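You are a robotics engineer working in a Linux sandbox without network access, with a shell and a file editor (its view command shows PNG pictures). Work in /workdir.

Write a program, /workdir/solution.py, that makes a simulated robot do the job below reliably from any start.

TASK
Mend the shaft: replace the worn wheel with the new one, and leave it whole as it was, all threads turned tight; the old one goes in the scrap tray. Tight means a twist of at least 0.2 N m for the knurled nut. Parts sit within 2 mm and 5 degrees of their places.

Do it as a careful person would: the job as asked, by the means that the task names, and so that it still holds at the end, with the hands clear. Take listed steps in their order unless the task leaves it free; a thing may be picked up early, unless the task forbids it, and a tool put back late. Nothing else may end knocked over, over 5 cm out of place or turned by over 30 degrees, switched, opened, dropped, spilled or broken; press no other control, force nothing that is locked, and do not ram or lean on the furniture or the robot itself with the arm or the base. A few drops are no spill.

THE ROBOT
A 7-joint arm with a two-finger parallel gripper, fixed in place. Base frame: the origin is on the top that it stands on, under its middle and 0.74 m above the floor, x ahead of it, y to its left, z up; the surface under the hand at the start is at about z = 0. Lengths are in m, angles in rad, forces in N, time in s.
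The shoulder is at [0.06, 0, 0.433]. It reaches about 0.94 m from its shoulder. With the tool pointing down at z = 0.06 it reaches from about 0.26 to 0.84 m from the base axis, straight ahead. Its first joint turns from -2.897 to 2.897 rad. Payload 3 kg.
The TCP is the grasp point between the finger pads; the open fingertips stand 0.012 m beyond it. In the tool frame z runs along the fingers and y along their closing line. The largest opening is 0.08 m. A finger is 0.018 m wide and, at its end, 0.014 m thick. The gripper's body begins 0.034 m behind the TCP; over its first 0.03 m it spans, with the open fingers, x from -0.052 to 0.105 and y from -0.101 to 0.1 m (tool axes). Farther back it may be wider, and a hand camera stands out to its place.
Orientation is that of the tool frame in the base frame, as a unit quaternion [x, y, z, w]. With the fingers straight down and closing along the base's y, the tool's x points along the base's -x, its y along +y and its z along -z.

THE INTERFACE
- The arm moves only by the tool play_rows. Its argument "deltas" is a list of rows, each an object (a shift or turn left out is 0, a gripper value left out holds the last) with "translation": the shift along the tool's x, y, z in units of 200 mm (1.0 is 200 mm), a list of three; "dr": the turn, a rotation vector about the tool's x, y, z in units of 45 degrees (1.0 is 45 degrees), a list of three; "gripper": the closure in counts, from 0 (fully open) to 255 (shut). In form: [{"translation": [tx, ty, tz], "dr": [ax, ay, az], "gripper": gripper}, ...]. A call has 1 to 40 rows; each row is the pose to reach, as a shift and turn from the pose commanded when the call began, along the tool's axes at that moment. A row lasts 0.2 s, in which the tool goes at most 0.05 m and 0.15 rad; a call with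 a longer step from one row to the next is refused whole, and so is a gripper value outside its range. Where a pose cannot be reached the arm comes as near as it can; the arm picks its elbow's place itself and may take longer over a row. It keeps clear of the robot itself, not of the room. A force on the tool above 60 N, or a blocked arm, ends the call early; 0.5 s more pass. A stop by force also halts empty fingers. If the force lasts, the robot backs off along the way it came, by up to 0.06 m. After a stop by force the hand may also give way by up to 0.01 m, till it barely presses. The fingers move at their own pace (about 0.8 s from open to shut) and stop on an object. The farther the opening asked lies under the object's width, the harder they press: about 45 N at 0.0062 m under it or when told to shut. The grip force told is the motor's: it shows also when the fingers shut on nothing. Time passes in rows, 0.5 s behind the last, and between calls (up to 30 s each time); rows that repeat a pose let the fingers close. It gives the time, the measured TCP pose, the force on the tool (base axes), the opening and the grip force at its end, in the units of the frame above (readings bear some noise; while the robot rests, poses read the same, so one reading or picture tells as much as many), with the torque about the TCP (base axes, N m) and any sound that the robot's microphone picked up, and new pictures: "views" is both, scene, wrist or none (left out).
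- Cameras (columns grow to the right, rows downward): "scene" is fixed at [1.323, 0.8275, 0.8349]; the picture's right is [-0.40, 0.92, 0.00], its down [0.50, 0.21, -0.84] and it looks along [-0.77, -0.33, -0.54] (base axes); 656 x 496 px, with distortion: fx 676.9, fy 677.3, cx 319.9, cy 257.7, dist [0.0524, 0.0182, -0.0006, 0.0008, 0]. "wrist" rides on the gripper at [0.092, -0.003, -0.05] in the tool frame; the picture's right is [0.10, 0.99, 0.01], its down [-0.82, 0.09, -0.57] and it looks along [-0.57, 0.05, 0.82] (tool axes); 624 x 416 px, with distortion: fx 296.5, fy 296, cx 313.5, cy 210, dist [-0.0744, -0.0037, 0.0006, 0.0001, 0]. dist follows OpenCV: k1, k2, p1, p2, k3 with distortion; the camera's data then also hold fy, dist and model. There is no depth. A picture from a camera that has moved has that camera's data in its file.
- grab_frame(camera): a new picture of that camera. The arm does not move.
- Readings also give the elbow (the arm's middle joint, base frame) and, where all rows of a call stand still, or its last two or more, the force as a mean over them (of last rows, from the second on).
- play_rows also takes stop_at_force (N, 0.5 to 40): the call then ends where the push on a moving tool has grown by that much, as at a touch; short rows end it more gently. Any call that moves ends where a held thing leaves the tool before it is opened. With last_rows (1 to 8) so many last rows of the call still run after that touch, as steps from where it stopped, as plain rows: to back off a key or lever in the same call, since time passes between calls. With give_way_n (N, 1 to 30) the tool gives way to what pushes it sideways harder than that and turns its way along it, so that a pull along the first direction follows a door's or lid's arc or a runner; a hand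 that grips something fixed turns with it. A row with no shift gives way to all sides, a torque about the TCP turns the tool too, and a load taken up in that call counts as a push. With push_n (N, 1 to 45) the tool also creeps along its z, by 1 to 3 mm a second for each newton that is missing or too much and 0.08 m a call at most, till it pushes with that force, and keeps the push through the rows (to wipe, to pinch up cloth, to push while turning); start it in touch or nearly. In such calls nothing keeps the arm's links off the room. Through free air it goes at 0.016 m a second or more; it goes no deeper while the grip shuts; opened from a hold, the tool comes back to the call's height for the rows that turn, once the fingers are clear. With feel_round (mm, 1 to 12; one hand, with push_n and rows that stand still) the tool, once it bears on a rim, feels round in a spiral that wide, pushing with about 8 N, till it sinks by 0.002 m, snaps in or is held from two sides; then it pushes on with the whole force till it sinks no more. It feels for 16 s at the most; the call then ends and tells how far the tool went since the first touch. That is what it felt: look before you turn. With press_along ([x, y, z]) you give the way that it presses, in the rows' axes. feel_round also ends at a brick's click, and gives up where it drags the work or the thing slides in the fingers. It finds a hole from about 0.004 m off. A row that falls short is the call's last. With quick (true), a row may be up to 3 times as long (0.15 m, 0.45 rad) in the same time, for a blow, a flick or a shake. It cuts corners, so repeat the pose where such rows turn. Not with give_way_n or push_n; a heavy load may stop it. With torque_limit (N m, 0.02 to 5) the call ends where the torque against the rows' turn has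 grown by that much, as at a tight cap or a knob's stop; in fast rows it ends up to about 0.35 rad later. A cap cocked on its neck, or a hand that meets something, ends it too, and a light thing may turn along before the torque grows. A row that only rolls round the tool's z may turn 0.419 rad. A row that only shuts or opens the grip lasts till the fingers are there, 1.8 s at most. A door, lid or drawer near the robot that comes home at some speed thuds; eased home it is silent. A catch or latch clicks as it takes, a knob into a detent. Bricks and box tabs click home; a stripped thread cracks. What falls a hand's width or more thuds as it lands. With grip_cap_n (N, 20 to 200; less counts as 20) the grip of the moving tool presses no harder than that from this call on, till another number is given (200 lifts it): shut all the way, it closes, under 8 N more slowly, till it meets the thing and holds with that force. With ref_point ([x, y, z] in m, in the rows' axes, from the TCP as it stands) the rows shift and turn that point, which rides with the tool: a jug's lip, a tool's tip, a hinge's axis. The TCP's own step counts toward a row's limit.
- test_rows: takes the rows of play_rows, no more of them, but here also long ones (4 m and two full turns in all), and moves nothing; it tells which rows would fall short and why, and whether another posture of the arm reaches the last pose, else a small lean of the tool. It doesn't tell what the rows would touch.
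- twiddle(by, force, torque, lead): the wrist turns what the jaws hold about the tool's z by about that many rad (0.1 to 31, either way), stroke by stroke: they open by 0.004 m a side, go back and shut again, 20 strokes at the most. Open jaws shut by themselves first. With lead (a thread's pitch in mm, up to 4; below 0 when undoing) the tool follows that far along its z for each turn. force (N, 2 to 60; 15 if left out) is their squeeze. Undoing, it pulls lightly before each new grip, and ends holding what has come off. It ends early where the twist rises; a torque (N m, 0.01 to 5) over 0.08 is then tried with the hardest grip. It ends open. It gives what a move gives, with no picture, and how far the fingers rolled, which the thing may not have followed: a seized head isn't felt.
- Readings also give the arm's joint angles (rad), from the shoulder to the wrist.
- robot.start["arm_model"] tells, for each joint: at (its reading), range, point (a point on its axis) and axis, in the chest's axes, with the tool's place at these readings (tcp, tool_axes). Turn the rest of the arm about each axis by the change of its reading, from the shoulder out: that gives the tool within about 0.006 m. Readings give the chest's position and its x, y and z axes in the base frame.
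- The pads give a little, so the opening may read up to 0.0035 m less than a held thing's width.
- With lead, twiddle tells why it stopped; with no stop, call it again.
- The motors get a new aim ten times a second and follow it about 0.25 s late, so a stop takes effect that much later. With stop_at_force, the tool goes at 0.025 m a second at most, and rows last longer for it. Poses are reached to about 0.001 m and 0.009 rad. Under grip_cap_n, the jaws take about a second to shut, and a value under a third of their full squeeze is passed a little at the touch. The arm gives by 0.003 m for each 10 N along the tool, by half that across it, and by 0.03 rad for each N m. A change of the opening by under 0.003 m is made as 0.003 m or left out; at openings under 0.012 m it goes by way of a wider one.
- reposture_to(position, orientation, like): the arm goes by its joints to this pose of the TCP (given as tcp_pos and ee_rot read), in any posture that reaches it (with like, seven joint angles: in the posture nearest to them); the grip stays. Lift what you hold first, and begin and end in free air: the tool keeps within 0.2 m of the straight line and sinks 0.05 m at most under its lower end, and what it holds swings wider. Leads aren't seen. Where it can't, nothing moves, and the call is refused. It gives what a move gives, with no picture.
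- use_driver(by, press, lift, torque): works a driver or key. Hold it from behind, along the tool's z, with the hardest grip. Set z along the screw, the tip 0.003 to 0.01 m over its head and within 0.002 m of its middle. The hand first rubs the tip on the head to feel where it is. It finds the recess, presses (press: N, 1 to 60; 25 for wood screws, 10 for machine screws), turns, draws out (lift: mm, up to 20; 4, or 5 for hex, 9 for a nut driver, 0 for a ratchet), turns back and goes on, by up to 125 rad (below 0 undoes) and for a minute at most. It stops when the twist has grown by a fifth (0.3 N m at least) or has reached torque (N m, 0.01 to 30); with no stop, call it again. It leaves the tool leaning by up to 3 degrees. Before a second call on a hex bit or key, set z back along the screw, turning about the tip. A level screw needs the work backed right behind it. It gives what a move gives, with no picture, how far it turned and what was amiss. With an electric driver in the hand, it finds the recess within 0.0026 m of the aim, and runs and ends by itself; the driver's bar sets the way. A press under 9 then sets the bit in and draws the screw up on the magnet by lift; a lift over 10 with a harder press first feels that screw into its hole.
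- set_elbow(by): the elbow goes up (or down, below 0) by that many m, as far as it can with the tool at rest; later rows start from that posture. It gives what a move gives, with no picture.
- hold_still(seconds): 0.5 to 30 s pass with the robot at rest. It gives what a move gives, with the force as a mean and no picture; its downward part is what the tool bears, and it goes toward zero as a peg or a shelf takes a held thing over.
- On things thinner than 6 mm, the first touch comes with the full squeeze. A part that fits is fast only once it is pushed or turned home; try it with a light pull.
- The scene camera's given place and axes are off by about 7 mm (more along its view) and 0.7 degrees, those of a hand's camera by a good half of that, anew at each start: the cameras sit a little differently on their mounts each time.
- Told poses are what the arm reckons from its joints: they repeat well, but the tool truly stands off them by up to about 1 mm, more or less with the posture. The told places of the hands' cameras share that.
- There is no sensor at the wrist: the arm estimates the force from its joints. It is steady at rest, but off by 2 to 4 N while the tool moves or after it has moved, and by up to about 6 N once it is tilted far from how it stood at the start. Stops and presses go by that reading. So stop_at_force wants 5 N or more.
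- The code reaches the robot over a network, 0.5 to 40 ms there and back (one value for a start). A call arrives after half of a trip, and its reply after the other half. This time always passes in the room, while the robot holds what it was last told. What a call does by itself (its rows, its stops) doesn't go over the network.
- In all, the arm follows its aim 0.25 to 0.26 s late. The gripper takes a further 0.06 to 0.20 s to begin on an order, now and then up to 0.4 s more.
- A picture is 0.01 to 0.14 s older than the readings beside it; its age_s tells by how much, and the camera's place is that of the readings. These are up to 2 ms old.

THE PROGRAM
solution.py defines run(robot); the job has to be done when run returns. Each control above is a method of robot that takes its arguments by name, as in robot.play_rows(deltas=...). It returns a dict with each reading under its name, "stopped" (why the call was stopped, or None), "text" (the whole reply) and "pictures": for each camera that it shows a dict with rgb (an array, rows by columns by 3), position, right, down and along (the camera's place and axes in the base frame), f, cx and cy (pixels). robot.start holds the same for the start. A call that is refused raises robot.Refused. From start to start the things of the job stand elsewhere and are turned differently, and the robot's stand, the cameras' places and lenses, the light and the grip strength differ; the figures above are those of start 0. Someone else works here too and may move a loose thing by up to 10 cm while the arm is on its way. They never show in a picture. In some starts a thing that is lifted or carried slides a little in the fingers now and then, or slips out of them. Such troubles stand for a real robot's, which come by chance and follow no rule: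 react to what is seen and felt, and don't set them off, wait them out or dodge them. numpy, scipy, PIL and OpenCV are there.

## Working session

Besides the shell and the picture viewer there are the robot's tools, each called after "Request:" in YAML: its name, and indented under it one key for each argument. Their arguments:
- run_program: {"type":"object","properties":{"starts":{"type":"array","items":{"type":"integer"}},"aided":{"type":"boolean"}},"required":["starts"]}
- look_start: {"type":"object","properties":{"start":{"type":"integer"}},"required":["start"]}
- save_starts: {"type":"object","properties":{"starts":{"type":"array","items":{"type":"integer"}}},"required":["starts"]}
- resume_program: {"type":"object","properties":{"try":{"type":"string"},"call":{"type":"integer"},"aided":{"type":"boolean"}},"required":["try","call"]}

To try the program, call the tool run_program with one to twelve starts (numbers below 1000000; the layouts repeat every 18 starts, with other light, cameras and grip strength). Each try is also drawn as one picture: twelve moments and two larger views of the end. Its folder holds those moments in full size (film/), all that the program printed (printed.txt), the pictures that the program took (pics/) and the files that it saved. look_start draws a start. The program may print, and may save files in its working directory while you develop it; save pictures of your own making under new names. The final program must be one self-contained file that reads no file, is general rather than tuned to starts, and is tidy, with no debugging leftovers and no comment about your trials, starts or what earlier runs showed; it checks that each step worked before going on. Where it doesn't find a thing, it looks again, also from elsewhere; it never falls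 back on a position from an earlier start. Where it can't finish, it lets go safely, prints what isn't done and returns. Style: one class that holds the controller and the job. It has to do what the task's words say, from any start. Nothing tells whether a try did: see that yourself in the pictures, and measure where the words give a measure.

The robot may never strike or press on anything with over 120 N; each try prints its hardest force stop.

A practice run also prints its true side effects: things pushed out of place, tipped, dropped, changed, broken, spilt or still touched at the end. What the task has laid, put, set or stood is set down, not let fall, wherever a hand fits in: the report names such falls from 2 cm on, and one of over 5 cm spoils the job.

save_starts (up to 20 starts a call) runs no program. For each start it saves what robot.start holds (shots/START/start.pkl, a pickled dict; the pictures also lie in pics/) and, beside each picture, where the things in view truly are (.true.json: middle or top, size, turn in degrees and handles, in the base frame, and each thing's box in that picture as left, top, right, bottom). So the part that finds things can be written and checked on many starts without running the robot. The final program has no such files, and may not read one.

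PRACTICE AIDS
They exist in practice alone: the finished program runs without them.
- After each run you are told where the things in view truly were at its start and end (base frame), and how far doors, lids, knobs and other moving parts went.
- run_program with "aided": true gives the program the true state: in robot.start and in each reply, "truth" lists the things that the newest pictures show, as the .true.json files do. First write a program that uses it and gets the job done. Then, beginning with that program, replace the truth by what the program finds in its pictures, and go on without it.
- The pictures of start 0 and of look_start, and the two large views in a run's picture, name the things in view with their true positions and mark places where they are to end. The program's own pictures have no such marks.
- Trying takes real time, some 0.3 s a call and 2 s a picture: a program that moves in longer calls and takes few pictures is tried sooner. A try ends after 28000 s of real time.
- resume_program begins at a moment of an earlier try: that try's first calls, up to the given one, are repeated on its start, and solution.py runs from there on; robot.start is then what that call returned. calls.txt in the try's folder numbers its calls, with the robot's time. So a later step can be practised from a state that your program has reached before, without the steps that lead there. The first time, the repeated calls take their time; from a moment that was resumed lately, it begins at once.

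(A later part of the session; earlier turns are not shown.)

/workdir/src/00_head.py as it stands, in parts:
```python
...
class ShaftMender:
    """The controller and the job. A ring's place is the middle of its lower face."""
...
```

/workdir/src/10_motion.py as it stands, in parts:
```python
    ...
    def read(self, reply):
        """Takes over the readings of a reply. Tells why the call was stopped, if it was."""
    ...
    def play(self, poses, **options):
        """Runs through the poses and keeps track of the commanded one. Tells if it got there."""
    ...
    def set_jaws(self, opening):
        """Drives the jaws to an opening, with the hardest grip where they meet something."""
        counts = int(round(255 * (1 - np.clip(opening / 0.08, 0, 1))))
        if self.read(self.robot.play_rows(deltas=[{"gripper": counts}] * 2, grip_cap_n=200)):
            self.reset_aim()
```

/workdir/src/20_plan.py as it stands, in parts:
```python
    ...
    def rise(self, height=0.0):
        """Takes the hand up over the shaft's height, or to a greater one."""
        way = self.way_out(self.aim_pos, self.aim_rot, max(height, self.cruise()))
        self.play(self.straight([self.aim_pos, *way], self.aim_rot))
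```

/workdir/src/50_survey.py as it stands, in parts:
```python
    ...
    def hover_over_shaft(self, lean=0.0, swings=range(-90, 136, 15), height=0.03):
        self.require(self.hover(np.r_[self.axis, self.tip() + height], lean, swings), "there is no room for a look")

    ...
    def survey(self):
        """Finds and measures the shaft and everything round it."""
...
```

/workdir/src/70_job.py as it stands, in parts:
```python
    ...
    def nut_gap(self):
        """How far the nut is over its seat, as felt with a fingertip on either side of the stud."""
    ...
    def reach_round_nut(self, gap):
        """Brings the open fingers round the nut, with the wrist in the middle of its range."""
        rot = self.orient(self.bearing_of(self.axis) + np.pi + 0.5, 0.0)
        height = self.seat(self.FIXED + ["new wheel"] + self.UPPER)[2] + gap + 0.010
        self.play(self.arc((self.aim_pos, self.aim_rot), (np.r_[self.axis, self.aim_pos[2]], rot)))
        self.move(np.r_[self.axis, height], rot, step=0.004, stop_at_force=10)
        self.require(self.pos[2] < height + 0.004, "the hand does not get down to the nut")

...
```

```bash
cd /workdir && sed -n 1230,1629p solution.py
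```

```text
        self.require(self.pos[2] < goal[2] + 0.007, f"the hand does not get down to the {name}")
        self.set_jaws(0.0)
        if back and self.grips(name):
            self.move(start, step=0.005, stop_at_force=15)
        if not self.grips(name):
            self.set_jaws(self.opening(name))
            raise RuntimeError(f"the fingers missed the {name}")
        self.take_up(name, np.arcsin(rot[2, 0]))

    def take_up(self, name, lean):
        """Counts the gripped ring as held, and lifts it clear."""
        self.held, self.held_width, self.held_lean, self.held_true = name, self.width, lean, True
        self.loose.pop(name, None)
        self.askew.pop(name, None)
        if name in self.stack:
            self.stack.remove(name)
        self.lift_clear()

    def wring(self, height):
        """Works the held push fit along the shaft till the TCP is that high; twisting it eases its way."""
        count = 12 * int(abs(height - self.aim_pos[2]) / 0.004 + 1)
        start, poses = self.aim_pos - self.seat([]), []
        for k in range(1, count + 1):
            turn = Rotation.from_euler("z", 0.14 * (abs((k + 9) % 12 - 6) - 3)).as_matrix()
            lift = (height - self.aim_pos[2]) * k / count
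            poses.append((self.seat([]) + turn @ start + lift * self.UP, turn @ self.aim_rot))
        self.play(poses, stop_at_force=35)

    def lift_clear(self):
        """Feels the way up: right off the shaft, or else a little. A ring that is stuck is let go."""
        at_shaft = self.on_axis(self.pos)
        height = self.cruise() if at_shaft else min(self.pos[2] + 0.03, self.cruise())
        if self.pos[2] > height - 0.003:
            return
        eased = self.table + self.scale * self.SHAFT[1] + 0.02
        if at_shaft and self.held == self.PUSH_FIT and self.pos[2] < eased:
            self.wring(eased)
        self.move(self.pos + 0.003 * self.UP)
        for _ in range(4):
            if self.move_to_height(height, step=0.005, stop_at_force=25):
                return
            self.move(self.pos - 0.002 * self.UP)
        if self.held:
            self.release(self.pos - self.grip_point(np.zeros(3), self.rot))
        raise RuntimeError("the hand does not come up")

    def pick_off_shaft(self, name):
        """Draws the topmost ring off the shaft."""
        place = self.seat(self.stack[:-1]) if name in self.stack else self.loose[name]
        rot = self.stance_at(name, place, self.lean_for(name))[1]
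        self.require(rot is not None, "there is no room for the hand at the shaft")
        self.travel(np.r_[self.grip_point(place, rot)[:2], self.cruise()], rot)
        self.set_jaws(self.opening(name))
        self.grasp(name, place, rot)

    def ways_to(self, name, place, leans, swings):
        """Ways to take a loose ring, as axes and how far back the hand starts; the first lean is preferred."""
        merit, rot = self.stance(place, leans[0], self.opening(name), [name], swings)
        if merit > 0.6:
            yield rot, 0.0
        finer = np.add.outer(swings, [-5, 0, 5]).ravel()
        others = [(*self.stance(place, lean, self.opening(name), [name], finer, back), back)
                  for lean, back in [(lean, 0.0) for lean in set(leans)] + [(self.LEAN + 0.1, 0.06)]]
        for merit, rot, back in sorted(others, key=lambda way: 10 * way[2] - way[0]):
            if merit > 0:
                yield rot, back

    def approach(self, name, place, leans, swings=SWINGS):
        """Holds the open fingers over a loose ring, for the best way to take it that the arm can follow."""
        for rot, back in self.ways_to(name, place, leans, swings):
            grip = self.grip_point(place, rot)
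            over = grip + self.HOVER * self.UP - back * self.ahead(rot)
            if any(self.in_reach(self.route(over, rot, band) + self.straight([over, grip], rot))
                   for band in self.BANDS):
                self.travel(over, rot)
                self.set_jaws(self.opening(name))
                return rot, back
        raise RuntimeError(f"there is no room for the hand at the {name}")

    def pick_up(self, name, lean):
        """Picks up a ring that lies flat from where a last look shows it, with this lean if there is room."""
        for _ in range(4):
            place = self.loose[name]
            way = self.approach(name, place, [lean, *self.LEANS])
            self.require(self.look_at(name), f"the {name} is not where it was")
            if np.linalg.norm(self.loose[name] - place) < 0.008:
                flat = self.loose[name][2] < self.table + self.PLATE[2] - 0.002
                self.grasp(name, self.loose[name], *way)
                self.held_true = flat
                return
        raise RuntimeError(f"the {name} does not stay in one place")

    def pick_up_askew(self, name):
        """Picks up a ring that leans or stands on edge, by the two ends of its level diameter."""
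        yaw, tilt = self.askew[name]
        place = self.loose[name] - 0.007 * np.sin(tilt) ** 2 * self.UP
        if abs(np.sin(tilt)) > 0.4:
            swings = np.degrees(yaw - self.bearing_of(place)) % 180 + np.array([-180, 0])
            rot, back = self.approach(name, place, self.LEANS[[0, 1, 3, 4]], swings)
        else:
            rot, back = self.approach(name, place, self.LEANS)
        self.grasp(name, place, rot, back)
        level = self.held_lean + tilt * np.round(self.heading(yaw) @ self.ahead(rot))
        self.held_lean = level - np.pi * np.round((level - self.LEAN / 2) / np.pi)
        self.held_true = False

    def look_at(self, name):
        """Measures where a ring near the hand lies. Tells if it was seen."""
        view = self.look()
        for reach in (0.015, 0.12):
            place, score = self.spot_ring([view], name, self.loose[name], reach, 0.0015)
            if score > self.SEEN:
                self.loose[name] = self.fit_ring(view, name, place, [0.003, 0.003, 0.0003, 0.01, 0.01])[0]
                return True
        self.askew[name] = np.zeros(2)
        return False

    def fetch(self, name, lean=None):
        """Gets a ring into the hand; with a lean given, level at that lean, regripping if need be."""
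        for _ in range(3):
            if self.on_shaft(name):
                self.pick_off_shaft(name)
            elif name in self.askew:
                self.pick_up_askew(name)
            else:
                self.pick_up(name, lean or 0.0)
            if lean is None or self.held_true and abs(self.held_lean - lean) < 0.01:
                return
            self.park(lean)
        raise RuntimeError(f"the {name} cannot be gripped as it has to be")

    def set_down(self, place, rot):
        """Lowers the held ring until it rests at a place, lets go and checks that it lies there."""
        name, goal = self.held, self.grip_point(place, rot)
        self.travel(goal + self.HOVER * self.UP, rot)
        self.move(goal + 0.008 * self.UP, step=0.005, stop_at_force=8)
        for _ in range(2):
            self.move(goal - 0.012 * self.UP, step=0.002, stop_at_force=7)
            if self.pos[2] < goal[2] + 0.002:
                break
        self.require(self.pos[2] < goal[2] + (0.009 if self.held_true else 0.02),
                     f"something is in the way of the {name}")
        self.release(place)
        self.move_to_height(goal[2] + self.HOVER, step=0.012)
        self.require(self.look_at(name), f"the {name} did not stay where it was set down")

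    def release(self, place):
        """Lets go of the held ring, which is then taken to be at that place."""
        name, self.held = self.held, None
        self.loose[name] = place
        self.set_jaws(self.opening(name))

    def parking_spot(self, name, leans):
        """A place on bare table where the hand has room at each of the leans, and its axes for the first."""
        spots = self.bare
        gaps = np.linalg.norm(spots[:, None, :2] - self.obstacles()[:, :2], axis=2).min(1)
        cost = (np.linalg.norm(spots[:, :2] - self.axis, axis=1) - 2 * np.minimum(gaps, 0.11)
                + 0.7 * np.abs(np.linalg.norm((spots - self.shoulder)[:, :2], axis=1) - 0.52))
        best = (0.0, None, None)
        for spot in spots[np.argsort(cost + 10 * (gaps < 0.055))[:40]]:
            merit, rot = self.stance_at(name, spot, leans[0])
            if merit > best[0]:
                merit = min([merit] + [self.stance_at(name, spot, lean)[0] for lean in leans[1:]])
            if merit > best[0]:
                best = (merit, spot, rot)
            if merit > 1.5:
                break
        self.require(best[0] > 0, "no free place is found on the table")
        return best[1:]

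    def park(self, lean=None):
        """Sets the held ring down on bare table, where the hand has room to take it again at that lean."""
        leans = [np.clip(self.held_lean, 0, self.LEAN), self.lean_for(self.held) if lean is None else lean]
        spot, rot = self.parking_spot(self.held, leans)
        self.bare = self.bare[np.linalg.norm(self.bare - spot, axis=1) > 0.03]
        self.set_down(spot, rot)

    def tray_stance(self):
        """Where in the tray, and with which lean and axes, the hand can best set the worn wheel down.

        Only where the hand cannot get down to the floor is the place a little above it.
        """
        middle, yaw, half = self.tray
        play = np.maximum(half - self.size("worn wheel")[0] - 0.013, 0)
        shifts = np.mgrid[-1:1:11j, -1:1:3j].reshape(2, -1).T[:, np.argsort(-half)] * play
        best = (0.0, None, None, None)
        for height in self.table + self.TRAY_FLOOR + np.array([0.0, 0.015, 0.035]):
            for u, v in sorted(shifts, key=np.linalg.norm):
                place = np.r_[middle, height] + u * self.heading(yaw) + v * self.heading(yaw + np.pi / 2)
                for lean in self.LEANS[:-1]:
                    merit, rot = self.stance_at("worn wheel", place, lean)
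                    if merit > best[0]:
                        best = (merit, place, lean, rot)
                    if merit > 0.9:
                        return best[1:]
            if best[0] > 0.2:
                return best[1:]
        raise RuntimeError("the hand does not reach into the tray")

    def feel_way_on(self):
        """With the held ring resting on a rim of the shaft, feels round until it sinks over it."""
        down = -self.UP @ self.aim_rot
        self.read(self.robot.play_rows(deltas=[{}] * 2, push_n=8, feel_round=5, press_along=down.tolist()))
        self.reset_aim()
        self.check_hold()

    def lower_over_shaft(self, name, depth, slack):
        """Threads the held ring on the shaft until it rests within slack of that height."""
        rot = self.stance_at(name, np.r_[self.axis, depth], self.held_lean)[1]
        self.require(rot is not None, "there is no room for the hand at the shaft")
        self.travel(self.grip_point(np.r_[self.axis, self.tip() + 0.016], rot), rot)
        offset, tilt = self.ring_in_hand()
        shift = np.linalg.norm(offset + self.grip_point(np.zeros(3), rot))
        self.require(abs(tilt) < 0.2 and shift < 0.007, f"the {name} has shifted in the fingers")
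        self.move(np.r_[self.axis - offset[:2], self.aim_pos[2] - 0.002])
        goal, shoulder = depth - offset[2], self.table + self.scale * self.SHAFT[1] - offset[2]
        for _ in range(4):
            self.move_to_height(goal - 0.009, step=0.003, stop_at_force=10)
            self.require(self.pos[2] > goal - 0.0075, f"the {name} finds no seat")
            if self.pos[2] > goal + slack:
                self.feel_way_on()
            if name == self.PUSH_FIT and goal + 0.002 < self.pos[2] < shoulder + 0.003:
                self.wring(goal - 0.006)
                self.move_to_height(self.pos[2])
            if self.pos[2] < goal + slack:
                return
        raise RuntimeError(f"the {name} does not go on")

    # ----------------------------------------------------------------- the job

    def nut_gap(self):
        """How far the nut is over its seat, as felt with a fingertip on either side of the stud."""
        below = [name for name in self.stack if name != "nut"]
        face = self.seat(below + ["nut"])[2]
        self.move(np.r_[self.axis, self.tip() + 0.03], step=0.008)
        self.set_jaws(2 * self.STUD[0] + 0.009)
        gap = self.touch(face - 0.006) - face
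        self.set_jaws(self.opening("nut"))
        if gap < -0.005:
            self.stack, self.loose["nut"] = below, self.seat([])
            raise RuntimeError("the nut has left the shaft")
        return gap

    def reach_round_nut(self, gap):
        """Brings the open fingers round the nut, with the wrist in the middle of its range."""
        rot = self.orient(self.bearing_of(self.axis) + np.pi + 0.5, 0.0)
        height = self.seat(self.FIXED + ["new wheel"] + self.UPPER)[2] + gap + 0.010
        self.play(self.arc((self.aim_pos, self.aim_rot), (np.r_[self.axis, self.aim_pos[2]], rot)))
        self.move(np.r_[self.axis, height], rot, step=0.004, stop_at_force=10)
        self.require(self.pos[2] < height + 0.004, "the hand does not get down to the nut")

    def tighten_nut(self, gap):
        """Turns the seated nut slowly with the hardest grip. Tells if it stood well over the twist asked."""
        for twist in self.TIGHT * np.array([3.0, 2.0]):
            self.reach_round_nut(gap)
            self.set_jaws(0.0)
            self.require(self.grips("nut"), "the fingers missed the nut")
            self.play([(self.aim_pos, self.aim_rot @ Rotation.from_euler("z", angle).as_matrix())
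                       for angle in np.linspace(0.01, 0.4, 40)], torque_limit=twist)
            tight = "torque grew" in self.stopped
            self.set_jaws(self.opening("nut"))
            if tight:
                return True
        return False

    def turn_nut(self, gap, by, **options):
        """Turns the nut, which is that far over its seat, along its thread. Tells why it stopped."""
        self.reach_round_nut(gap)
        self.read(self.robot.twiddle(by=by, force=35, lead=np.sign(by) * self.PITCH_MM, **options))
        self.reset_aim()
        return self.stopped

    def nut_is_free(self, gap):
        """Tries with a light pull whether the nut is at the end of its thread; if so, it stays held."""
        self.reach_round_nut(gap)
        self.set_jaws(0.0)
        height = self.pos[2]
        self.move(self.pos + 0.005 * self.UP, step=0.002)
        if self.pos[2] > height + 0.003 and self.grips("nut"):
            return True
        self.move_to_height(height)
        self.set_jaws(self.opening("nut"))
        return False

    def undo_nut(self):
        """Unscrews the nut and lays it aside."""
        if self.on_shaft("nut"):
            self.hover_over_shaft()
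        for _ in range(10):
            if not self.on_shaft("nut"):
                return self.lay_aside("nut")
            gap = self.nut_gap()
            if gap > 0.008 and self.nut_is_free(gap) or "come off" in self.turn_nut(gap, -3 * np.pi):
                self.set_jaws(0.0)
                self.take_up("nut", 0.0)
        raise RuntimeError("the nut has not come off")

    def lay_aside(self, name):
        """Sees to it that a ring lies flat on the table, well away from the shaft."""
        near = np.linalg.norm(self.loose.get(name, self.axis)[:2] - self.axis) < 0.09
        if not self.held and (near or name in self.askew):
            self.fetch(name)
        if self.held:
            self.park()

    def press_home(self, name):
        """Presses on a ring's face with the fingertips, one on either side of the shaft."""
        self.set_jaws(2 * self.SHAFT[0] + 0.008)
        self.move(self.seat(self.stack + [name]) + 0.002 * self.UP, step=0.004, stop_at_force=35)
        self.lift_clear()

    def seated(self, name):
        """Tells if a ring on the shaft is seen to lie on its seat; the push fit is pressed home first."""
        self.hover_over_shaft()
        if name == self.PUSH_FIT:
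            self.press_home(name)
        gap = self.ring_on_shaft(self.look(), name, self.stack)
        return gap is not None and gap < 0.004

    def fit(self, name):
        """Puts a ring on the shaft and checks that it lies on its seat."""
        seat = self.seat(self.stack)
        if not (self.on_shaft(name) and self.seated(name)):
            self.fetch(name, self.lean_for(name))
            self.lower_over_shaft(name, seat[2], 0.005)
            self.release(seat)
            self.lift_clear()
            self.require(self.seated(name), f"the {name} is not on its seat")
        self.count_as_fitted(name)

    def count_as_fitted(self, name):
        del self.loose[name]
        self.stack.append(name)

    def do_up_nut(self):
        """Sets the nut on the stud, screws it down to its seat and turns it tight."""
        if self.on_shaft("nut") and self.loose["nut"][2] < self.tip() - 0.008:
            self.hover_over_shaft()
        else:
            self.undo_nut()
            self.fetch("nut", 0.0)
            self.lower_over_shaft("nut", self.tip() - 0.005, 0.003)
            self.release(np.r_[self.axis, self.tip()])
        for _ in range(8):
            gap = self.nut_gap()
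            if gap < 0.005 and self.tighten_nut(gap):
                self.count_as_fitted("nut")
                return self.lift_clear()
            self.turn_nut(gap, 5 * np.pi, torque=1.5 * self.TIGHT)
        raise RuntimeError("the nut does not come tight on its seat")

    def scrap_worn_wheel(self):
        """Sets the worn wheel down in the scrap tray."""
        self.require(self.tray is not None, "the scrap tray is not found")
        place, lean, rot = self.tray_stance()
        self.fetch("worn wheel", lean)
        self.travel(self.grip_point(place, rot) + self.HOVER * self.UP, rot)
        self.require(self.sees_tray(), "the scrap tray is not where it was")
        self.set_down(place, rot)
        self.require(self.within(self.loose["worn wheel"], *self.tray), "the worn wheel is not in the tray")

    def withdraw(self):
        """Sets down what is still held and takes the hand clear."""
        if not self.held and self.width < 0.04:
            self.set_jaws(0.05)
        if self.bare is not None:
            self.lift_clear()
        if self.held:
            self.held_true = False
            self.park()
        self.rise(0.25)

    def persist(self, step, *arguments):
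        """Carries out a step; after a mishap it looks how things stand and tries again."""
        for attempt in range(self.ATTEMPTS):
            try:
                if attempt:
                    self.withdraw()
                if attempt and self.bare is not None:
                    self.take_stock()
                step(*arguments)
                return True
            except (RuntimeError, self.robot.Refused) as trouble:
                print(f"Trouble: {trouble}.")
        return False

    def mend(self):
        """Does the whole job, step by step, and prints what is left undone."""
        steps = [("find the parts", self.survey), ("take the nut off", self.undo_nut)]
        steps += [(f"take the {name} off", self.lay_aside, name) for name in self.UPPER[::-1] + ["worn wheel"]]
        steps += [(f"fit the {name}", self.fit, name) for name in ["new wheel"] + self.UPPER]
        steps += [("turn the nut tight", self.do_up_nut), ("scrap the worn wheel", self.scrap_worn_wheel)]
        while steps and self.persist(*steps[0][1:]):
            steps.pop(0)
        self.persist(self.withdraw)
        print("Not done: " + "; ".join(step[0] for step in steps) + "." if steps else "The shaft is mended.")


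def run(robot):
    ShaftMender(robot).mend()
```

```bash
cd /workdir && md5sum solution.py clean_v1.py && ls runs | tail -3
```

```text
3111e20101237b63b2f13078846104b1  solution.py
3111e20101237b63b2f13078846104b1  clean_v1.py
045_start1009
045_start1010
045_start1011
```

Request:
run_program:
  starts: [1012,1013,1014,1015,1016,1017,20018,31033,47105,58211,69320,70437]

```text
start 1012: the program ran to its end; ended at 823 s after 347 calls; force stops 0; side effects: none; picture: runs/046_start1012/film.png
truly, at the start (base frame, m): belt pulley middle [0.214, 0.456, 0.032], turned 41.0 degrees; brass spacer middle [0.214, 0.456, 0.046], turned 41.0 degrees; new wheel middle [0.356, 0.589, 0.0], turned -62.0 degrees; brass spacer middle [0.214, 0.456, 0.076], turned 41.0 degrees; ball bearing middle [0.214, 0.456, 0.089], turned 41.0 degrees; end collar middle [0.214, 0.456, 0.1], turned 41.0 degrees; knurled nut middle [0.214, 0.456, 0.116], turned 134.0 degrees; worn wheel middle [0.214, 0.456, 0.061], turned 41.0 degrees; scrap tray top [0.442, 0.468, -0.004], turned -56.0 degrees; leaflet middle [-0.019, 0.618, 0.117], turned 53.0 degrees
truly, at the end (base frame, m): belt pulley middle [0.214, 0.456, 0.032], turned 41.0 degrees; brass spacer middle [0.214, 0.456, 0.046], turned 41.0 degrees; new wheel middle [0.215, 0.457, 0.061], turned -143.0 degrees; brass spacer middle [0.215, 0.456, 0.076], turned 41.0 degrees; ball bearing middle [0.214, 0.456, 0.089], turned 40.0 degrees; end collar middle [0.214, 0.457, 0.1], turned 41.0 degrees; knurled nut middle [0.214, 0.456, 0.114], turned -44.0 degrees; worn wheel middle [0.443, 0.468, 0.004], turned 96.0 degrees; scrap tray top [0.442, 0.468, -0.004], turned -56.0 degrees; scrap tray middle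 [0.442, 0.468, 0.006], turned -56.0 degrees
The shaft is mended.

start 1013: the program ran to its end; ended at 949 s after 364 calls; force stops 0; side effects: none; picture: runs/046_start1013/film.png
truly, at the start (base frame, m): belt pulley middle [0.332, -0.287, 0.036], turned 140.0 degrees; brass spacer middle [0.332, -0.287, 0.051], turned 140.0 degrees; new wheel middle [0.394, -0.174, 0.005], turned 61.0 degrees; brass spacer middle [0.332, -0.287, 0.082], turned 140.0 degrees; ball bearing middle [0.332, -0.287, 0.094], turned 140.0 degrees; end collar middle [0.332, -0.287, 0.106], turned 140.0 degrees; knurled nut middle [0.332, -0.287, 0.119], turned 140.0 degrees; worn wheel middle [0.332, -0.287, 0.066], turned 140.0 degrees
truly, at the end (base frame, m): belt pulley middle [0.332, -0.288, 0.036], turned 146.0 degrees; brass spacer middle [0.332, -0.288, 0.051], turned 146.0 degrees; new wheel middle [0.332, -0.288, 0.066], turned 17.0 degrees; brass spacer middle [0.332, -0.288, 0.082], turned 147.0 degrees; ball bearing middle [0.332, -0.288, 0.094], turned 149.0 degrees; end collar middle [0.332, -0.288, 0.106], turned 141.0 degrees; knurled nut middle [0.332, -0.287, 0.119], turned -113.0 degrees; worn wheel middle [0.135, -0.213, 0.009], turned 71.0 degrees; scrap tray top [0.127, -0.204, 0.0], turned 124.0 degrees; scrap tray middle [0.127, -0.204, 0.01], turned 124.0 degrees; leaflet middle [0.091, -0.498, 0.122], turned 140.0 degrees
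The shaft is mended.

start 1014: the program ran to its end; ended at 890 s after 381 calls; force stops 0; side effects: none; picture: runs/046_start1014/film.png
truly, at the start (base frame, m): belt pulley middle [0.523, 0.189, 0.038], turned 46.0 degrees; brass spacer middle [0.523, 0.189, 0.052], turned 46.0 degrees; new wheel middle [0.657, 0.218, 0.007], turned -57.0 degrees; brass spacer middle [0.523, 0.189, 0.082], turned 46.0 degrees; ball bearing middle [0.523, 0.189, 0.094], turned 46.0 degrees; end collar middle [0.523, 0.189, 0.106], turned 46.0 degrees; knurled nut middle [0.523, 0.189, 0.12], turned -23.0 degrees; worn wheel middle [0.523, 0.189, 0.067], turned 46.0 degrees; scrap tray top [0.616, 0.382, 0.003], turned 59.0 degrees; leaflet middle [0.306, 0.345, 0.138], turned 44.0 degrees
truly, at the end (base frame, m): belt pulley middle [0.523, 0.189, 0.038], turned 46.0 degrees; brass spacer middle [0.523, 0.189, 0.052], turned 46.0 degrees; new wheel middle [0.523, 0.19, 0.067], turned 35.0 degrees; brass spacer middle [0.523, 0.189, 0.082], turned 58.0 degrees; ball bearing middle [0.523, 0.189, 0.094], turned 67.0 degrees; end collar middle [0.523, 0.189, 0.106], turned 45.0 degrees; knurled nut middle [0.523, 0.189, 0.119], turned -25.0 degrees; worn wheel middle [0.617, 0.381, 0.011], turned -78.0 degrees; scrap tray top [0.616, 0.382, 0.003], turned 59.0 degrees; scrap tray middle [0.616, 0.382, 0.013], turned 59.0 degrees; leaflet middle [0.306, 0.345, 0.138], turned 44.0 degrees
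Trouble: the spacer slipped out of the fingers.
The shaft is mended.

start 1015: the program ran to its end; ended at 1004 s after 403 calls; force stops 0; side effects: none; picture: runs/046_start1015/film.png
truly, at the start (base frame, m): belt pulley middle [0.599, 0.494, 0.037], turned 47.0 degrees; brass spacer middle [0.599, 0.494, 0.051], turned 47.0 degrees; new wheel middle [0.677, 0.388, 0.006], turned -84.0 degrees; brass spacer middle [0.599, 0.494, 0.081], turned 47.0 degrees; ball bearing middle [0.599, 0.494, 0.093], turned 47.0 degrees; end collar middle [0.599, 0.494, 0.104], turned 47.0 degrees; knurled nut middle [0.599, 0.494, 0.119], turned -28.0 degrees; worn wheel middle [0.599, 0.494, 0.066], turned 47.0 degrees; scrap tray top [0.663, 0.603, 0.001], turned -40.0 degrees; leaflet middle [0.376, 0.642, 0.136], turned 44.0 degrees
truly, at the end (base frame, m): belt pulley middle [0.599, 0.494, 0.037], turned 47.0 degrees; brass spacer middle [0.599, 0.494, 0.051], turned 47.0 degrees; new wheel middle [0.599, 0.494, 0.066], turned -55.0 degrees; brass spacer middle [0.599, 0.494, 0.081], turned 43.0 degrees; ball bearing middle [0.599, 0.494, 0.093], turned 58.0 degrees; end collar middle [0.599, 0.494, 0.104], turned -165.0 degrees; knurled nut middle [0.599, 0.494, 0.118], turned -70.0 degrees; worn wheel middle [0.626, 0.607, 0.009], turned -69.0 degrees; scrap tray top [0.664, 0.603, 0.001], turned -40.0 degrees; scrap tray middle [0.664, 0.603, 0.01], turned -40.0 degrees; leaflet middle [0.376, 0.642, 0.136], turned 44.0 degrees
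Trouble: the spacer slipped out of the fingers.
Trouble: the spacer slipped out of the fingers.
The shaft is mended.

start 1016: the program ran to its end; ended at 967 s after 419 calls; force stops 0; side effects: none; picture: runs/046_start1016/film.png
truly, at the start (base frame, m): belt pulley middle [0.491, 0.054, 0.041], turned -175.0 degrees; brass spacer middle [0.491, 0.054, 0.056], turned -175.0 degrees; new wheel middle [0.284, 0.218, 0.008], turned 180.0 degrees; brass spacer middle [0.491, 0.054, 0.088], turned -175.0 degrees; ball bearing middle [0.491, 0.054, 0.101], turned -175.0 degrees; end collar middle [0.491, 0.054, 0.112], turned -175.0 degrees; knurled nut middle [0.491, 0.054, 0.13], turned -126.0 degrees; worn wheel middle [0.491, 0.054, 0.072], turned -175.0 degrees; scrap tray top [0.276, -0.036, 0.004], turned -172.0 degrees
truly, at the end (base frame, m): belt pulley middle [0.491, 0.054, 0.041], turned -175.0 degrees; brass spacer middle [0.491, 0.054, 0.056], turned -175.0 degrees; new wheel middle [0.491, 0.054, 0.072], turned -172.0 degrees; brass spacer middle [0.491, 0.053, 0.088], turned -159.0 degrees; ball bearing middle [0.491, 0.054, 0.101], turned -159.0 degrees; end collar middle [0.49, 0.054, 0.112], turned -175.0 degrees; knurled nut middle [0.491, 0.054, 0.127], turned -166.0 degrees; worn wheel middle [0.293, -0.034, 0.012], turned 135.0 degrees; scrap tray top [0.276, -0.036, 0.004], turned -172.0 degrees; scrap tray middle [0.276, -0.036, 0.014], turned -172.0 degrees; leaflet middle [0.61, -0.141, 0.123], turned 169.0 degrees
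Trouble: the new wheel slipped out of the fingers.
Trouble: the new wheel slipped out of the fingers.
The shaft is mended.

start 1017: the program ran to its end; ended at 942 s after 401 calls; force stops 0; side effects: none; picture: runs/046_start1017/film.png
truly, at the start (base frame, m): belt pulley middle [0.488, 0.023, 0.034], turned -178.0 degrees; brass spacer middle [0.488, 0.023, 0.049], turned -178.0 degrees; new wheel middle [0.417, 0.155, 0.002], turned 11.0 degrees; brass spacer middle [0.488, 0.023, 0.08], turned -178.0 degrees; ball bearing middle [0.488, 0.023, 0.093], turned -178.0 degrees; end collar middle [0.488, 0.023, 0.104], turned -178.0 degrees; knurled nut middle [0.488, 0.023, 0.118], turned -178.0 degrees; worn wheel middle [0.488, 0.023, 0.064], turned -178.0 degrees; scrap tray top [0.309, 0.007, -0.003], turned -6.0 degrees
truly, at the end (base frame, m): belt pulley middle [0.488, 0.023, 0.034], turned -174.0 degrees; brass spacer middle [0.488, 0.023, 0.049], turned -174.0 degrees; new wheel middle [0.488, 0.023, 0.064], turned -38.0 degrees; brass spacer middle [0.488, 0.023, 0.08], turned 112.0 degrees; ball bearing middle [0.488, 0.023, 0.093], turned 167.0 degrees; end collar middle [0.488, 0.023, 0.104], turned -178.0 degrees; knurled nut middle [0.488, 0.023, 0.118], turned 114.0 degrees; worn wheel middle [0.311, 0.007, 0.006], turned -119.0 degrees; scrap tray top [0.31, 0.008, -0.003], turned -6.0 degrees; scrap tray middle [0.31, 0.008, 0.007], turned -6.0 degrees; leaflet middle [0.588, -0.205, 0.12], turned -176.0 degrees
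Trouble: the new wheel slipped out of the fingers.
The shaft is mended.

start 20018: the program ran to its end; ended at 873 s after 356 calls; force stops 0; side effects: none; picture: runs/046_start20018/film.png
truly, at the start (base frame, m): belt pulley middle [0.24, -0.387, 0.039], turned 127.0 degrees; brass spacer middle [0.24, -0.387, 0.053], turned 127.0 degrees; new wheel middle [0.198, -0.302, 0.008], turned 160.0 degrees; brass spacer middle [0.24, -0.387, 0.082], turned 127.0 degrees; ball bearing middle [0.24, -0.387, 0.094], turned 127.0 degrees; end collar middle [0.24, -0.387, 0.106], turned 127.0 degrees; knurled nut middle [0.24, -0.387, 0.119], turned -142.0 degrees; worn wheel middle [0.24, -0.387, 0.067], turned 127.0 degrees; scrap tray top [0.04, -0.266, 0.004], turned 139.0 degrees; leaflet middle [0.068, -0.597, 0.133], turned 129.0 degrees
truly, at the end (base frame, m): belt pulley middle [0.239, -0.388, 0.039], turned 128.0 degrees; brass spacer middle [0.239, -0.388, 0.053], turned 131.0 degrees; new wheel middle [0.239, -0.387, 0.067], turned 78.0 degrees; brass spacer middle [0.239, -0.387, 0.082], turned 132.0 degrees; ball bearing middle [0.24, -0.388, 0.094], turned 128.0 degrees; end collar middle [0.239, -0.388, 0.106], turned 128.0 degrees; knurled nut middle [0.24, -0.387, 0.119], turned 89.0 degrees; worn wheel middle [0.04, -0.267, 0.012], turned 98.0 degrees; scrap tray top [0.04, -0.266, 0.004], turned 139.0 degrees; scrap tray middle [0.04, -0.266, 0.014], turned 139.0 degrees; leaflet middle [0.068, -0.597, 0.133], turned 129.0 degrees
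The shaft is mended.

start 31033: the program ran to its end; ended at 899 s after 368 calls; force stops 0; side effects: none; picture: runs/046_start31033/film.png
truly, at the start (base frame, m): belt pulley middle [0.481, 0.228, 0.039], turned 14.0 degrees; brass spacer middle [0.481, 0.228, 0.053], turned 14.0 degrees; new wheel middle [0.727, 0.256, 0.006], turned 160.0 degrees; brass spacer middle [0.481, 0.228, 0.085], turned 14.0 degrees; ball bearing middle [0.481, 0.228, 0.098], turned 14.0 degrees; end collar middle [0.481, 0.228, 0.109], turned 14.0 degrees; knurled nut middle [0.481, 0.228, 0.124], turned 126.0 degrees; worn wheel middle [0.481, 0.228, 0.069], turned 14.0 degrees; scrap tray top [0.671, 0.358, 0.001], turned 11.0 degrees
truly, at the end (base frame, m): belt pulley middle [0.481, 0.228, 0.039], turned 14.0 degrees; brass spacer middle [0.481, 0.228, 0.053], turned 14.0 degrees; new wheel middle [0.481, 0.228, 0.069], turned -88.0 degrees; brass spacer middle [0.482, 0.228, 0.085], turned 13.0 degrees; ball bearing middle [0.482, 0.228, 0.098], turned -17.0 degrees; end collar middle [0.481, 0.228, 0.109], turned 29.0 degrees; knurled nut middle [0.481, 0.228, 0.123], turned 53.0 degrees; worn wheel middle [0.671, 0.359, 0.01], turned 61.0 degrees; scrap tray top [0.671, 0.358, 0.001], turned 11.0 degrees; scrap tray middle [0.671, 0.358, 0.012], turned 11.0 degrees; leaflet middle [0.42, 0.499, 0.134], turned 17.0 degrees
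The shaft is mended.

start 47105: the program ran to its end; ended at 967 s after 383 calls; force stops 0; side effects: none; picture: runs/046_start47105/film.png
truly, at the start (base frame, m): belt pulley middle [0.444, 0.042, 0.035], turned -166.0 degrees; brass spacer middle [0.444, 0.042, 0.049], turned -166.0 degrees; new wheel middle [0.429, -0.049, 0.003], turned 170.0 degrees; brass spacer middle [0.444, 0.042, 0.08], turned -166.0 degrees; ball bearing middle [0.444, 0.042, 0.093], turned -166.0 degrees; end collar middle [0.444, 0.042, 0.104], turned -166.0 degrees; knurled nut middle [0.444, 0.042, 0.119], turned 66.0 degrees; worn wheel middle [0.444, 0.042, 0.065], turned -166.0 degrees; scrap tray top [0.255, -0.069, -0.002], turned -162.0 degrees; leaflet middle [0.591, -0.23, 0.13], turned -164.0 degrees
truly, at the end (base frame, m): belt pulley middle [0.444, 0.042, 0.035], turned -165.0 degrees; brass spacer middle [0.444, 0.042, 0.049], turned -169.0 degrees; new wheel middle [0.444, 0.042, 0.065], turned 155.0 degrees; brass spacer middle [0.443, 0.042, 0.08], turned -164.0 degrees; ball bearing middle [0.444, 0.042, 0.093], turned -165.0 degrees; end collar middle [0.443, 0.042, 0.104], turned -165.0 degrees; knurled nut middle [0.444, 0.042, 0.118], turned -84.0 degrees; worn wheel middle [0.257, -0.067, 0.007], turned 154.0 degrees; scrap tray top [0.255, -0.069, -0.002], turned -162.0 degrees; scrap tray middle [0.255, -0.069, 0.007], turned -162.0 degrees; leaflet middle [0.591, -0.23, 0.13], turned -164.0 degrees
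The shaft is mended.

start 58211: the program ran to its end; ended at 1076 s after 469 calls; force stops 0; side effects: none; picture: runs/046_start58211/film.png
truly, at the start (base frame, m): belt pulley middle [0.444, 0.042, 0.035], turned -166.0 degrees; brass spacer middle [0.444, 0.042, 0.049], turned -166.0 degrees; new wheel middle [0.429, -0.049, 0.003], turned 170.0 degrees; brass spacer middle [0.444, 0.042, 0.08], turned -166.0 degrees; ball bearing middle [0.444, 0.042, 0.093], turned -166.0 degrees; end collar middle [0.444, 0.042, 0.104], turned -166.0 degrees; knurled nut middle [0.444, 0.042, 0.119], turned 66.0 degrees; worn wheel middle [0.444, 0.042, 0.065], turned -166.0 degrees; scrap tray top [0.255, -0.069, -0.002], turned -162.0 degrees; leaflet middle [0.591, -0.23, 0.13], turned -164.0 degrees
truly, at the end (base frame, m): belt pulley middle [0.444, 0.042, 0.035], turned -166.0 degrees; brass spacer middle [0.444, 0.042, 0.049], turned -164.0 degrees; new wheel middle [0.444, 0.042, 0.065], turned -156.0 degrees; brass spacer middle [0.444, 0.042, 0.08], turned 175.0 degrees; ball bearing middle [0.444, 0.042, 0.093], turned -159.0 degrees; end collar middle [0.444, 0.042, 0.104], turned -166.0 degrees; knurled nut middle [0.444, 0.042, 0.118], turned -115.0 degrees; worn wheel middle [0.26, -0.065, 0.007], turned 139.0 degrees; scrap tray top [0.255, -0.069, -0.002], turned -162.0 degrees; scrap tray middle [0.255, -0.069, 0.007], turned -162.0 degrees; leaflet middle [0.591, -0.23, 0.13], turned -164.0 degrees
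Trouble: the spacer slipped out of the fingers.
Trouble: the bearing slipped out of the fingers.
The shaft is mended.

start 69320: the program ran to its end; ended at 912 s after 386 calls; force stops 0; side effects: none; picture: runs/046_start69320/film.png
truly, at the start (base frame, m): belt pulley middle [0.24, -0.387, 0.039], turned 127.0 degrees; brass spacer middle [0.24, -0.387, 0.053], turned 127.0 degrees; new wheel middle [0.198, -0.302, 0.008], turned 160.0 degrees; brass spacer middle [0.24, -0.387, 0.082], turned 127.0 degrees; ball bearing middle [0.24, -0.387, 0.094], turned 127.0 degrees; end collar middle [0.24, -0.387, 0.106], turned 127.0 degrees; knurled nut middle [0.24, -0.387, 0.119], turned -142.0 degrees; worn wheel middle [0.24, -0.387, 0.067], turned 127.0 degrees; scrap tray top [0.04, -0.266, 0.004], turned 139.0 degrees; leaflet middle [0.068, -0.597, 0.133], turned 129.0 degrees; scrap tray middle [0.04, -0.266, 0.014], turned 139.0 degrees
truly, at the end (base frame, m): belt pulley middle [0.24, -0.387, 0.039], turned 127.0 degrees; brass spacer middle [0.24, -0.387, 0.053], turned 128.0 degrees; new wheel middle [0.239, -0.387, 0.067], turned 73.0 degrees; brass spacer middle [0.239, -0.387, 0.082], turned -157.0 degrees; ball bearing middle [0.24, -0.388, 0.094], turned 128.0 degrees; end collar middle [0.239, -0.387, 0.106], turned 128.0 degrees; knurled nut middle [0.24, -0.387, 0.119], turned 89.0 degrees; worn wheel middle [0.041, -0.266, 0.012], turned 98.0 degrees; scrap tray top [0.04, -0.266, 0.004], turned 139.0 degrees; scrap tray middle [0.04, -0.266, 0.014], turned 139.0 degrees; leaflet middle [0.068, -0.597, 0.133], turned 129.0 degrees
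Trouble: the nut slipped out of the fingers.
The shaft is mended.

start 70437: the program ran to its end; ended at 833 s after 352 calls; force stops 0; side effects: none; picture: runs/046_start70437/film.png
truly, at the start (base frame, m): belt pulley middle [0.498, -0.017, 0.04], turned 168.0 degrees; brass spacer middle [0.498, -0.017, 0.055], turned 168.0 degrees; new wheel middle [0.524, 0.112, 0.008], turned 83.0 degrees; brass spacer middle [0.498, -0.017, 0.086], turned 168.0 degrees; ball bearing middle [0.498, -0.017, 0.098], turned 168.0 degrees; end collar middle [0.498, -0.017, 0.11], turned 168.0 degrees; knurled nut middle [0.498, -0.017, 0.126], turned -47.0 degrees; worn wheel middle [0.498, -0.017, 0.07], turned 168.0 degrees; scrap tray top [0.342, 0.096, 0.003], turned 172.0 degrees; scrap tray middle [0.342, 0.096, 0.013], turned 172.0 degrees
truly, at the end (base frame, m): belt pulley middle [0.498, -0.017, 0.04], turned 168.0 degrees; brass spacer middle [0.498, -0.017, 0.055], turned 168.0 degrees; new wheel middle [0.498, -0.017, 0.07], turned 67.0 degrees; brass spacer middle [0.498, -0.018, 0.086], turned 168.0 degrees; ball bearing middle [0.498, -0.017, 0.098], turned 164.0 degrees; end collar middle [0.498, -0.017, 0.11], turned 5.0 degrees; knurled nut middle [0.498, -0.017, 0.124], turned -155.0 degrees; worn wheel middle [0.343, 0.096, 0.012], turned 144.0 degrees; scrap tray top [0.342, 0.096, 0.003], turned 172.0 degrees; scrap tray middle [0.342, 0.096, 0.013], turned 172.0 degrees; leaflet middle [0.456, -0.239, 0.139], turned 167.0 degrees
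The shaft is mended.
```

```bash
cd /workdir; ls runs/046_start1013; head -5 runs/046_start1013/calls.txt | cut -c1-300; for s in 1013 1017 1012; do echo == $s; grep -n -i "twiddle\|torque" runs/046_start$s/calls.txt | cut -c1-260; done
```

```text
calls.txt
film
film.png
pics
printed.txt
solution.py
1 2.6 s play_rows
2 2.6 s test_rows
3 6.3 s play_rows
4 6.4 s grab_frame
5 6.4 s test_rows
== 1013
51:51 120.4 s twiddle
60:60 176.6 s twiddle
69:69 232.3 s twiddle
84:84 293.2 s twiddle
99:99 353.0 s twiddle
299:299 728.3 s twiddle
308:308 799.8 s twiddle
327:327 893.8 s twiddle
== 1017
51:51 111.3 s twiddle
60:60 167.7 s twiddle
69:69 222.9 s twiddle
84:84 285.2 s twiddle
331:331 730.8 s twiddle
340:340 803.0 s twiddle
359:359 874.4 s twiddle
== 1012
51:51 113.8 s twiddle
60:60 170.7 s twiddle
69:69 226.2 s twiddle
84:84 256.6 s twiddle
280:280 625.5 s twiddle
289:289 702.9 s twiddle
308:308 770.3 s twiddle
```

View /workdir/runs/046_start1013/film.png

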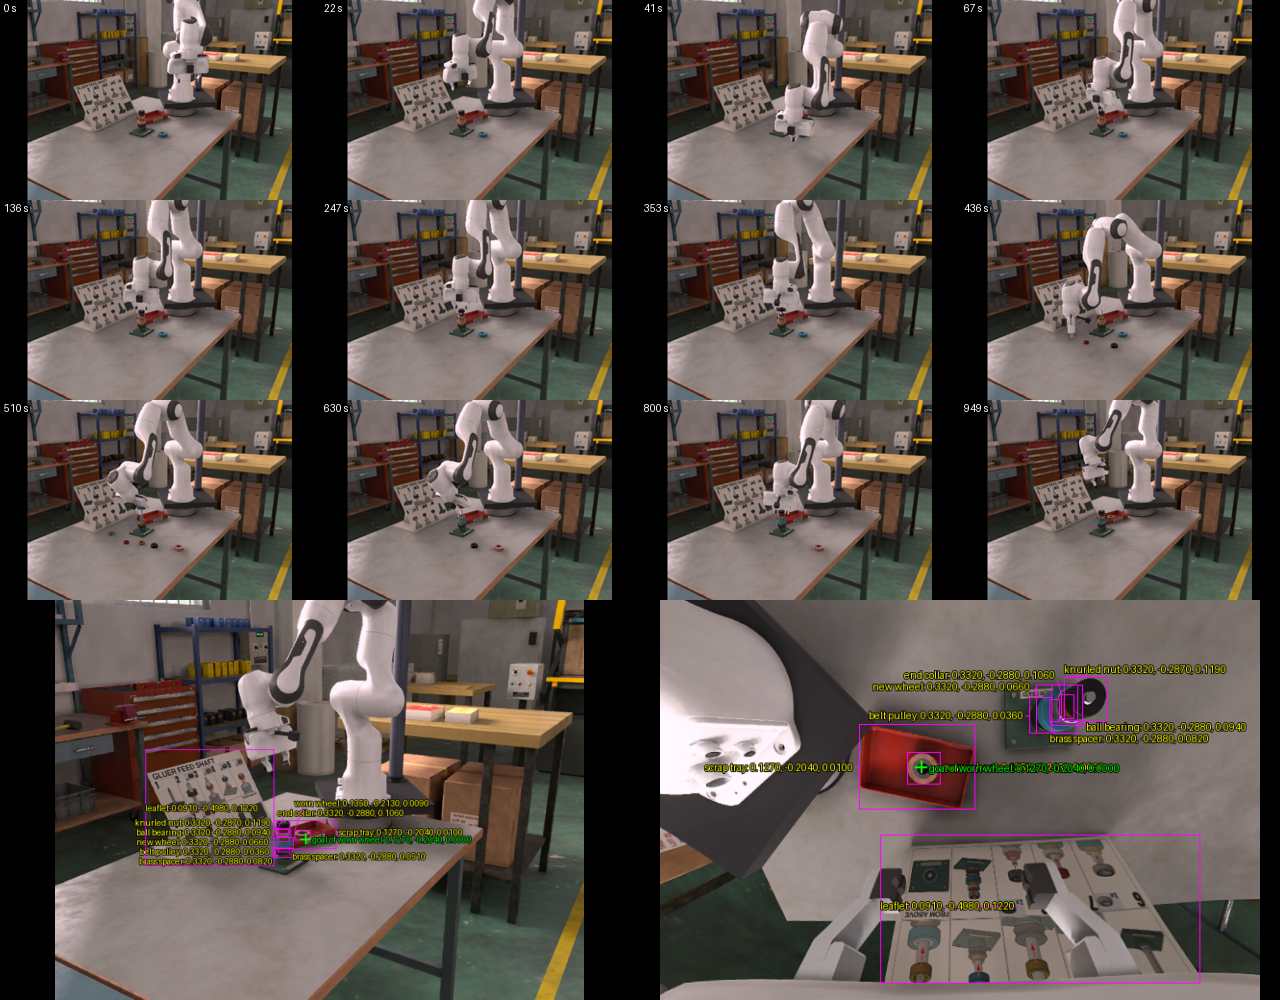

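```bash
cd /workdir && cat build.sh; cat src/dev_log.py; cat mkres.py; ls src; python3 - <<'E'
import json,glob
f=sorted(glob.glob('shots/5/pics/*.true.json'))[0]
print(open(f).read()[:1500])
E
```

```text
if [ -n "$1" ]; then cat src/[0-9]*.py $1 > solution.py; else cat src/[0-9]*.py | grep -v "self.last_score" > solution.py; fi


def instrument(robot):
    import time, builtins
    log=open('log.txt','w',buffering=1)
    np.set_printoptions(precision=4,suppress=True,linewidth=250)
    T={}; st={'n':0,'pic':0,'t':0,'depth':0}
    def P(*a): builtins.print(*a,file=log)
    def note(*a):
        P('!!!',*a); st['said']=st.get('said',0)+1
        if st['said']<7 or 'Trouble' not in str(a[0]): builtins.print(*a)
    def short(x):
        if isinstance(x,dict): return 'view'
        if isinstance(x,(list,tuple)): return '['+' '.join(short(y) for y in x[:5])+']'
        if isinstance(x,np.ndarray): return str(x) if x.size<7 else 'arr%s'%(x.shape,)
        if isinstance(x,(float,np.floating)): return '%.4f'%x
        return str(x)[:40] if not callable(x) else x.__name__
    class R:
        start=robot.start; Refused=robot.Refused
        def __getattr__(s,k):
            def f(**kw):
                o=getattr(robot,k)(**kw); st['n']+=1
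                if 'tcp_pos' in o:
                    st['t']=o['clock']
                    P('      #%d'%st['n'],k,len(kw.get('deltas',[])),{a:b for a,b in kw.items() if a in('stop_at_force','by','grip_cap_n')} or '','t',o['clock'],o['tcp_pos'],'F',o['contact_force'],'w',o['gripper_width'],o['grip_force'],'j',np.round(o['joint angles'],2),('STOP: '+o['stopped']) if o['stopped'] else '',[l for l in o['text'].split('\n') if 'sound' in l or 'rolled' in l or 'heard' in l] or '')
                else: P('      #%d'%st['n'],k,o['text'][:200].replace('\n',' ') if k=='test_rows' else '')
                if o.get('pictures'):
                    st['pic']+=1; P('      pic',st['pic'])
                    for x in o.get('truth',[]):
                        if 'centre' in x and x['name'] not in('belt pulley',):
                            n=x['name']+('-low' if x['name']=='brass spacer' and .04<x['centre'][2]<.06 else '')
                            v=(x['centre'][:2],x['foot_top_z'],x['tilt'])
                            if T.get(n)!=v: P('        TRUTH',n,*v)
                            T[n]=v
                return o
            return f
    m=ShaftMender(R())
    def dump():
        import pickle
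        pickle.dump({k:v for k,v in m.__dict__.items() if k not in('robot','T') and not callable(v)},open('state_%d.pkl'%st['n'],'wb')); P('STATE',st['n'])
    m.dump=dump
    def wrap(k):
        g=getattr(m,k)
        def f(*a,**kw):
            t=time.process_time()
            if k in BIG: P('>>',k,short(a))
            if k=='persist': dump()
            try: r=g(*a,**kw)
            except RuntimeError as e:
                P('  XX',k,e); raise
            if r is not None: P('  =',k,short(a),'->',short(r),'%.1fs'%(time.process_time()-t),'score %s'%np.round(m.last_score,2) if k in('ring_on_shaft','ring_in_hand','sees_tray') and hasattr(m,'last_score') else '','swing %.0f'%np.degrees(m.to_polar(a[1],r[1])[3]) if k=='stance_at' and r[1] is not None else '','ring at %s'%(m.pos+r[0]) if k=='ring_in_hand' else '')
            if k=='fit_shaft': P('  SHAFT',m.axis,'table %.4f scale %.3f'%(m.table,m.scale),m.mount)
            return r
        setattr(m,k,f)
    BIG='persist take_stock grasp pick_up pick_up_askew wring press_home pick_off_shaft park set_down lower_over_shaft'.split()
    for k in BIG+'approach spot_ring best_pose inspect sees_tray fit_ring ring_in_hand ring_on_shaft fit_shaft find_tray fit_plate find_leaflet stance_at tray_stance feel_table nut_is_free tighten_nut nut_gap'.split():
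        if hasattr(m,k): wrap(k)
    m.P=P; m.T=T; globals()['print']=note
    return m


def run(robot):
    instrument(robot).mend()
# mkres.py RUN N body.py : solution.py that resumes with the state dumped at call N
import sys,base64,zlib,os
run,n,body=sys.argv[1:4]
os.system('sh build.sh src/dev_log.py')
b=base64.b64encode(zlib.compress(open(f'runs/{run}/state_{n}.pkl','rb').read())).decode()
open('solution.py','a').write(f'''

def run(robot):
    import pickle,zlib,base64
    S=pickle.loads(zlib.decompress(base64.b64decode({b!r})))
    robot.start.setdefault('arm_model',S['arm'])
    m=instrument(robot); P=m.P
    m.__dict__.update(S)
'''+''.join('    '+l for l in open(body)))
00_head.py
10_motion.py
20_plan.py
30_vision.py
40_find.py
50_survey.py
60_handle.py
70_job.py
dev_collect.py
dev_drop.py
dev_log.py
dev_travel.py
{"time_s": 0.0, "things": [{"name": "belt pulley", "centre": [0.332, -0.287, 0.036], "size": [0.052, 0.052, 0.015], "yaw": 140.0, "tilt": 0, "foot_top_z": [0.029, 0.044], "box": [260, 369, 300, 394]}, {"name": "brass spacer", "centre": [0.332, -0.287, 0.051], "size": [0.033, 0.033, 0.013], "yaw": 140.0, "tilt": 0, "foot_top_z": [0.044, 0.058], "box": [268, 370, 293, 379]}, {"name": "new wheel", "centre": [0.394, -0.174, 0.005], "size": [0.054, 0.054, 0.017], "yaw": 61.0, "tilt": 0, "foot_top_z": [-0.004, 0.013], "box": [357, 395, 399, 425]}, {"name": "brass spacer", "centre": [0.332, -0.287, 0.082], "size": [0.033, 0.033, 0.013], "yaw": 140.0, "tilt": 0, "foot_top_z": [0.075, 0.088], "box": [267, 345, 292, 356]}, {"name": "ball bearing", "centre": [0.332, -0.287, 0.094], "size": [0.04, 0.04, 0.012], "yaw": 140.0, "tilt": 0, "foot_top_z": [0.088, 0.1], "box": [264, 331, 295, 347]}, {"name": "end collar", "centre": [0.332, -0.287, 0.106], "size": [0.03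, 0.03, 0.012], "yaw": 140.0, "tilt": 0, "foot_top_z": [0.1, 0.111], "box": [268, 327, 291, 337]}, {"name": "knurled nut", "centre": [0.332, -0.287, 0.119], "size": [0.037, 0.035, 0.014], "yaw": 140.0, "tilt": 0, "foot_top_z": [0.112, 0.127], "box": [265, 310, 293, 329]}, {"name": "worn wheel", "centre": [0.332, -0.287, 0.066], "size": [0.052, 0.052, 0.017], "yaw": 140.0, "tilt": 0, "foot_top_z": [0.058, 0.075], "box": [259, 347, 300, 373]}, {"name": "scrap tray", "top": [0.127, -0.204, 0.0], "size": [0.168, 0.095], "yaw": 124.0},
```

```bash
cd /workdir && cat > src/dev_twist.py <<'E'


def run(robot):
    m=ShaftMender(robot)
    log=open('log.txt','w',buffering=1)
    def yaws():
        t=robot.grab_frame(camera='scene').get('truth',[])
        return ' '.join('%s %s %s'%(x['name'].split()[-1],x['yaw'],x['centre'][2]) for x in t if x['name'] in('belt pulley','knurled nut','end collar'))
    def P(*a): print(*a,file=log)
    m.survey(); P('survey',yaws())
    m.hover_over_shaft(); gap=m.nut_gap(); P('gap',gap,yaws())
    m.reach_round_nut(gap); P('round',m.force,m.torque,yaws()); m.set_jaws(0.0); P('grip',m.force,m.torque,yaws())
    for sign,n in((-1,14),(1,24)):
        for k in range(n):
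            m.play([(m.aim_pos,m.aim_rot@Rotation.from_euler('z',sign*a).as_matrix()) for a in(0.015,0.03)])
            P(sign,k,'%.1f'%np.degrees(np.arctan2(m.rot[1,0],m.rot[0,0])),m.force,m.torque,yaws(),m.stopped)
    m.set_jaws(0.06); m.rise()
E
sh build.sh src/dev_twist.py
```

```text
(no output)
```

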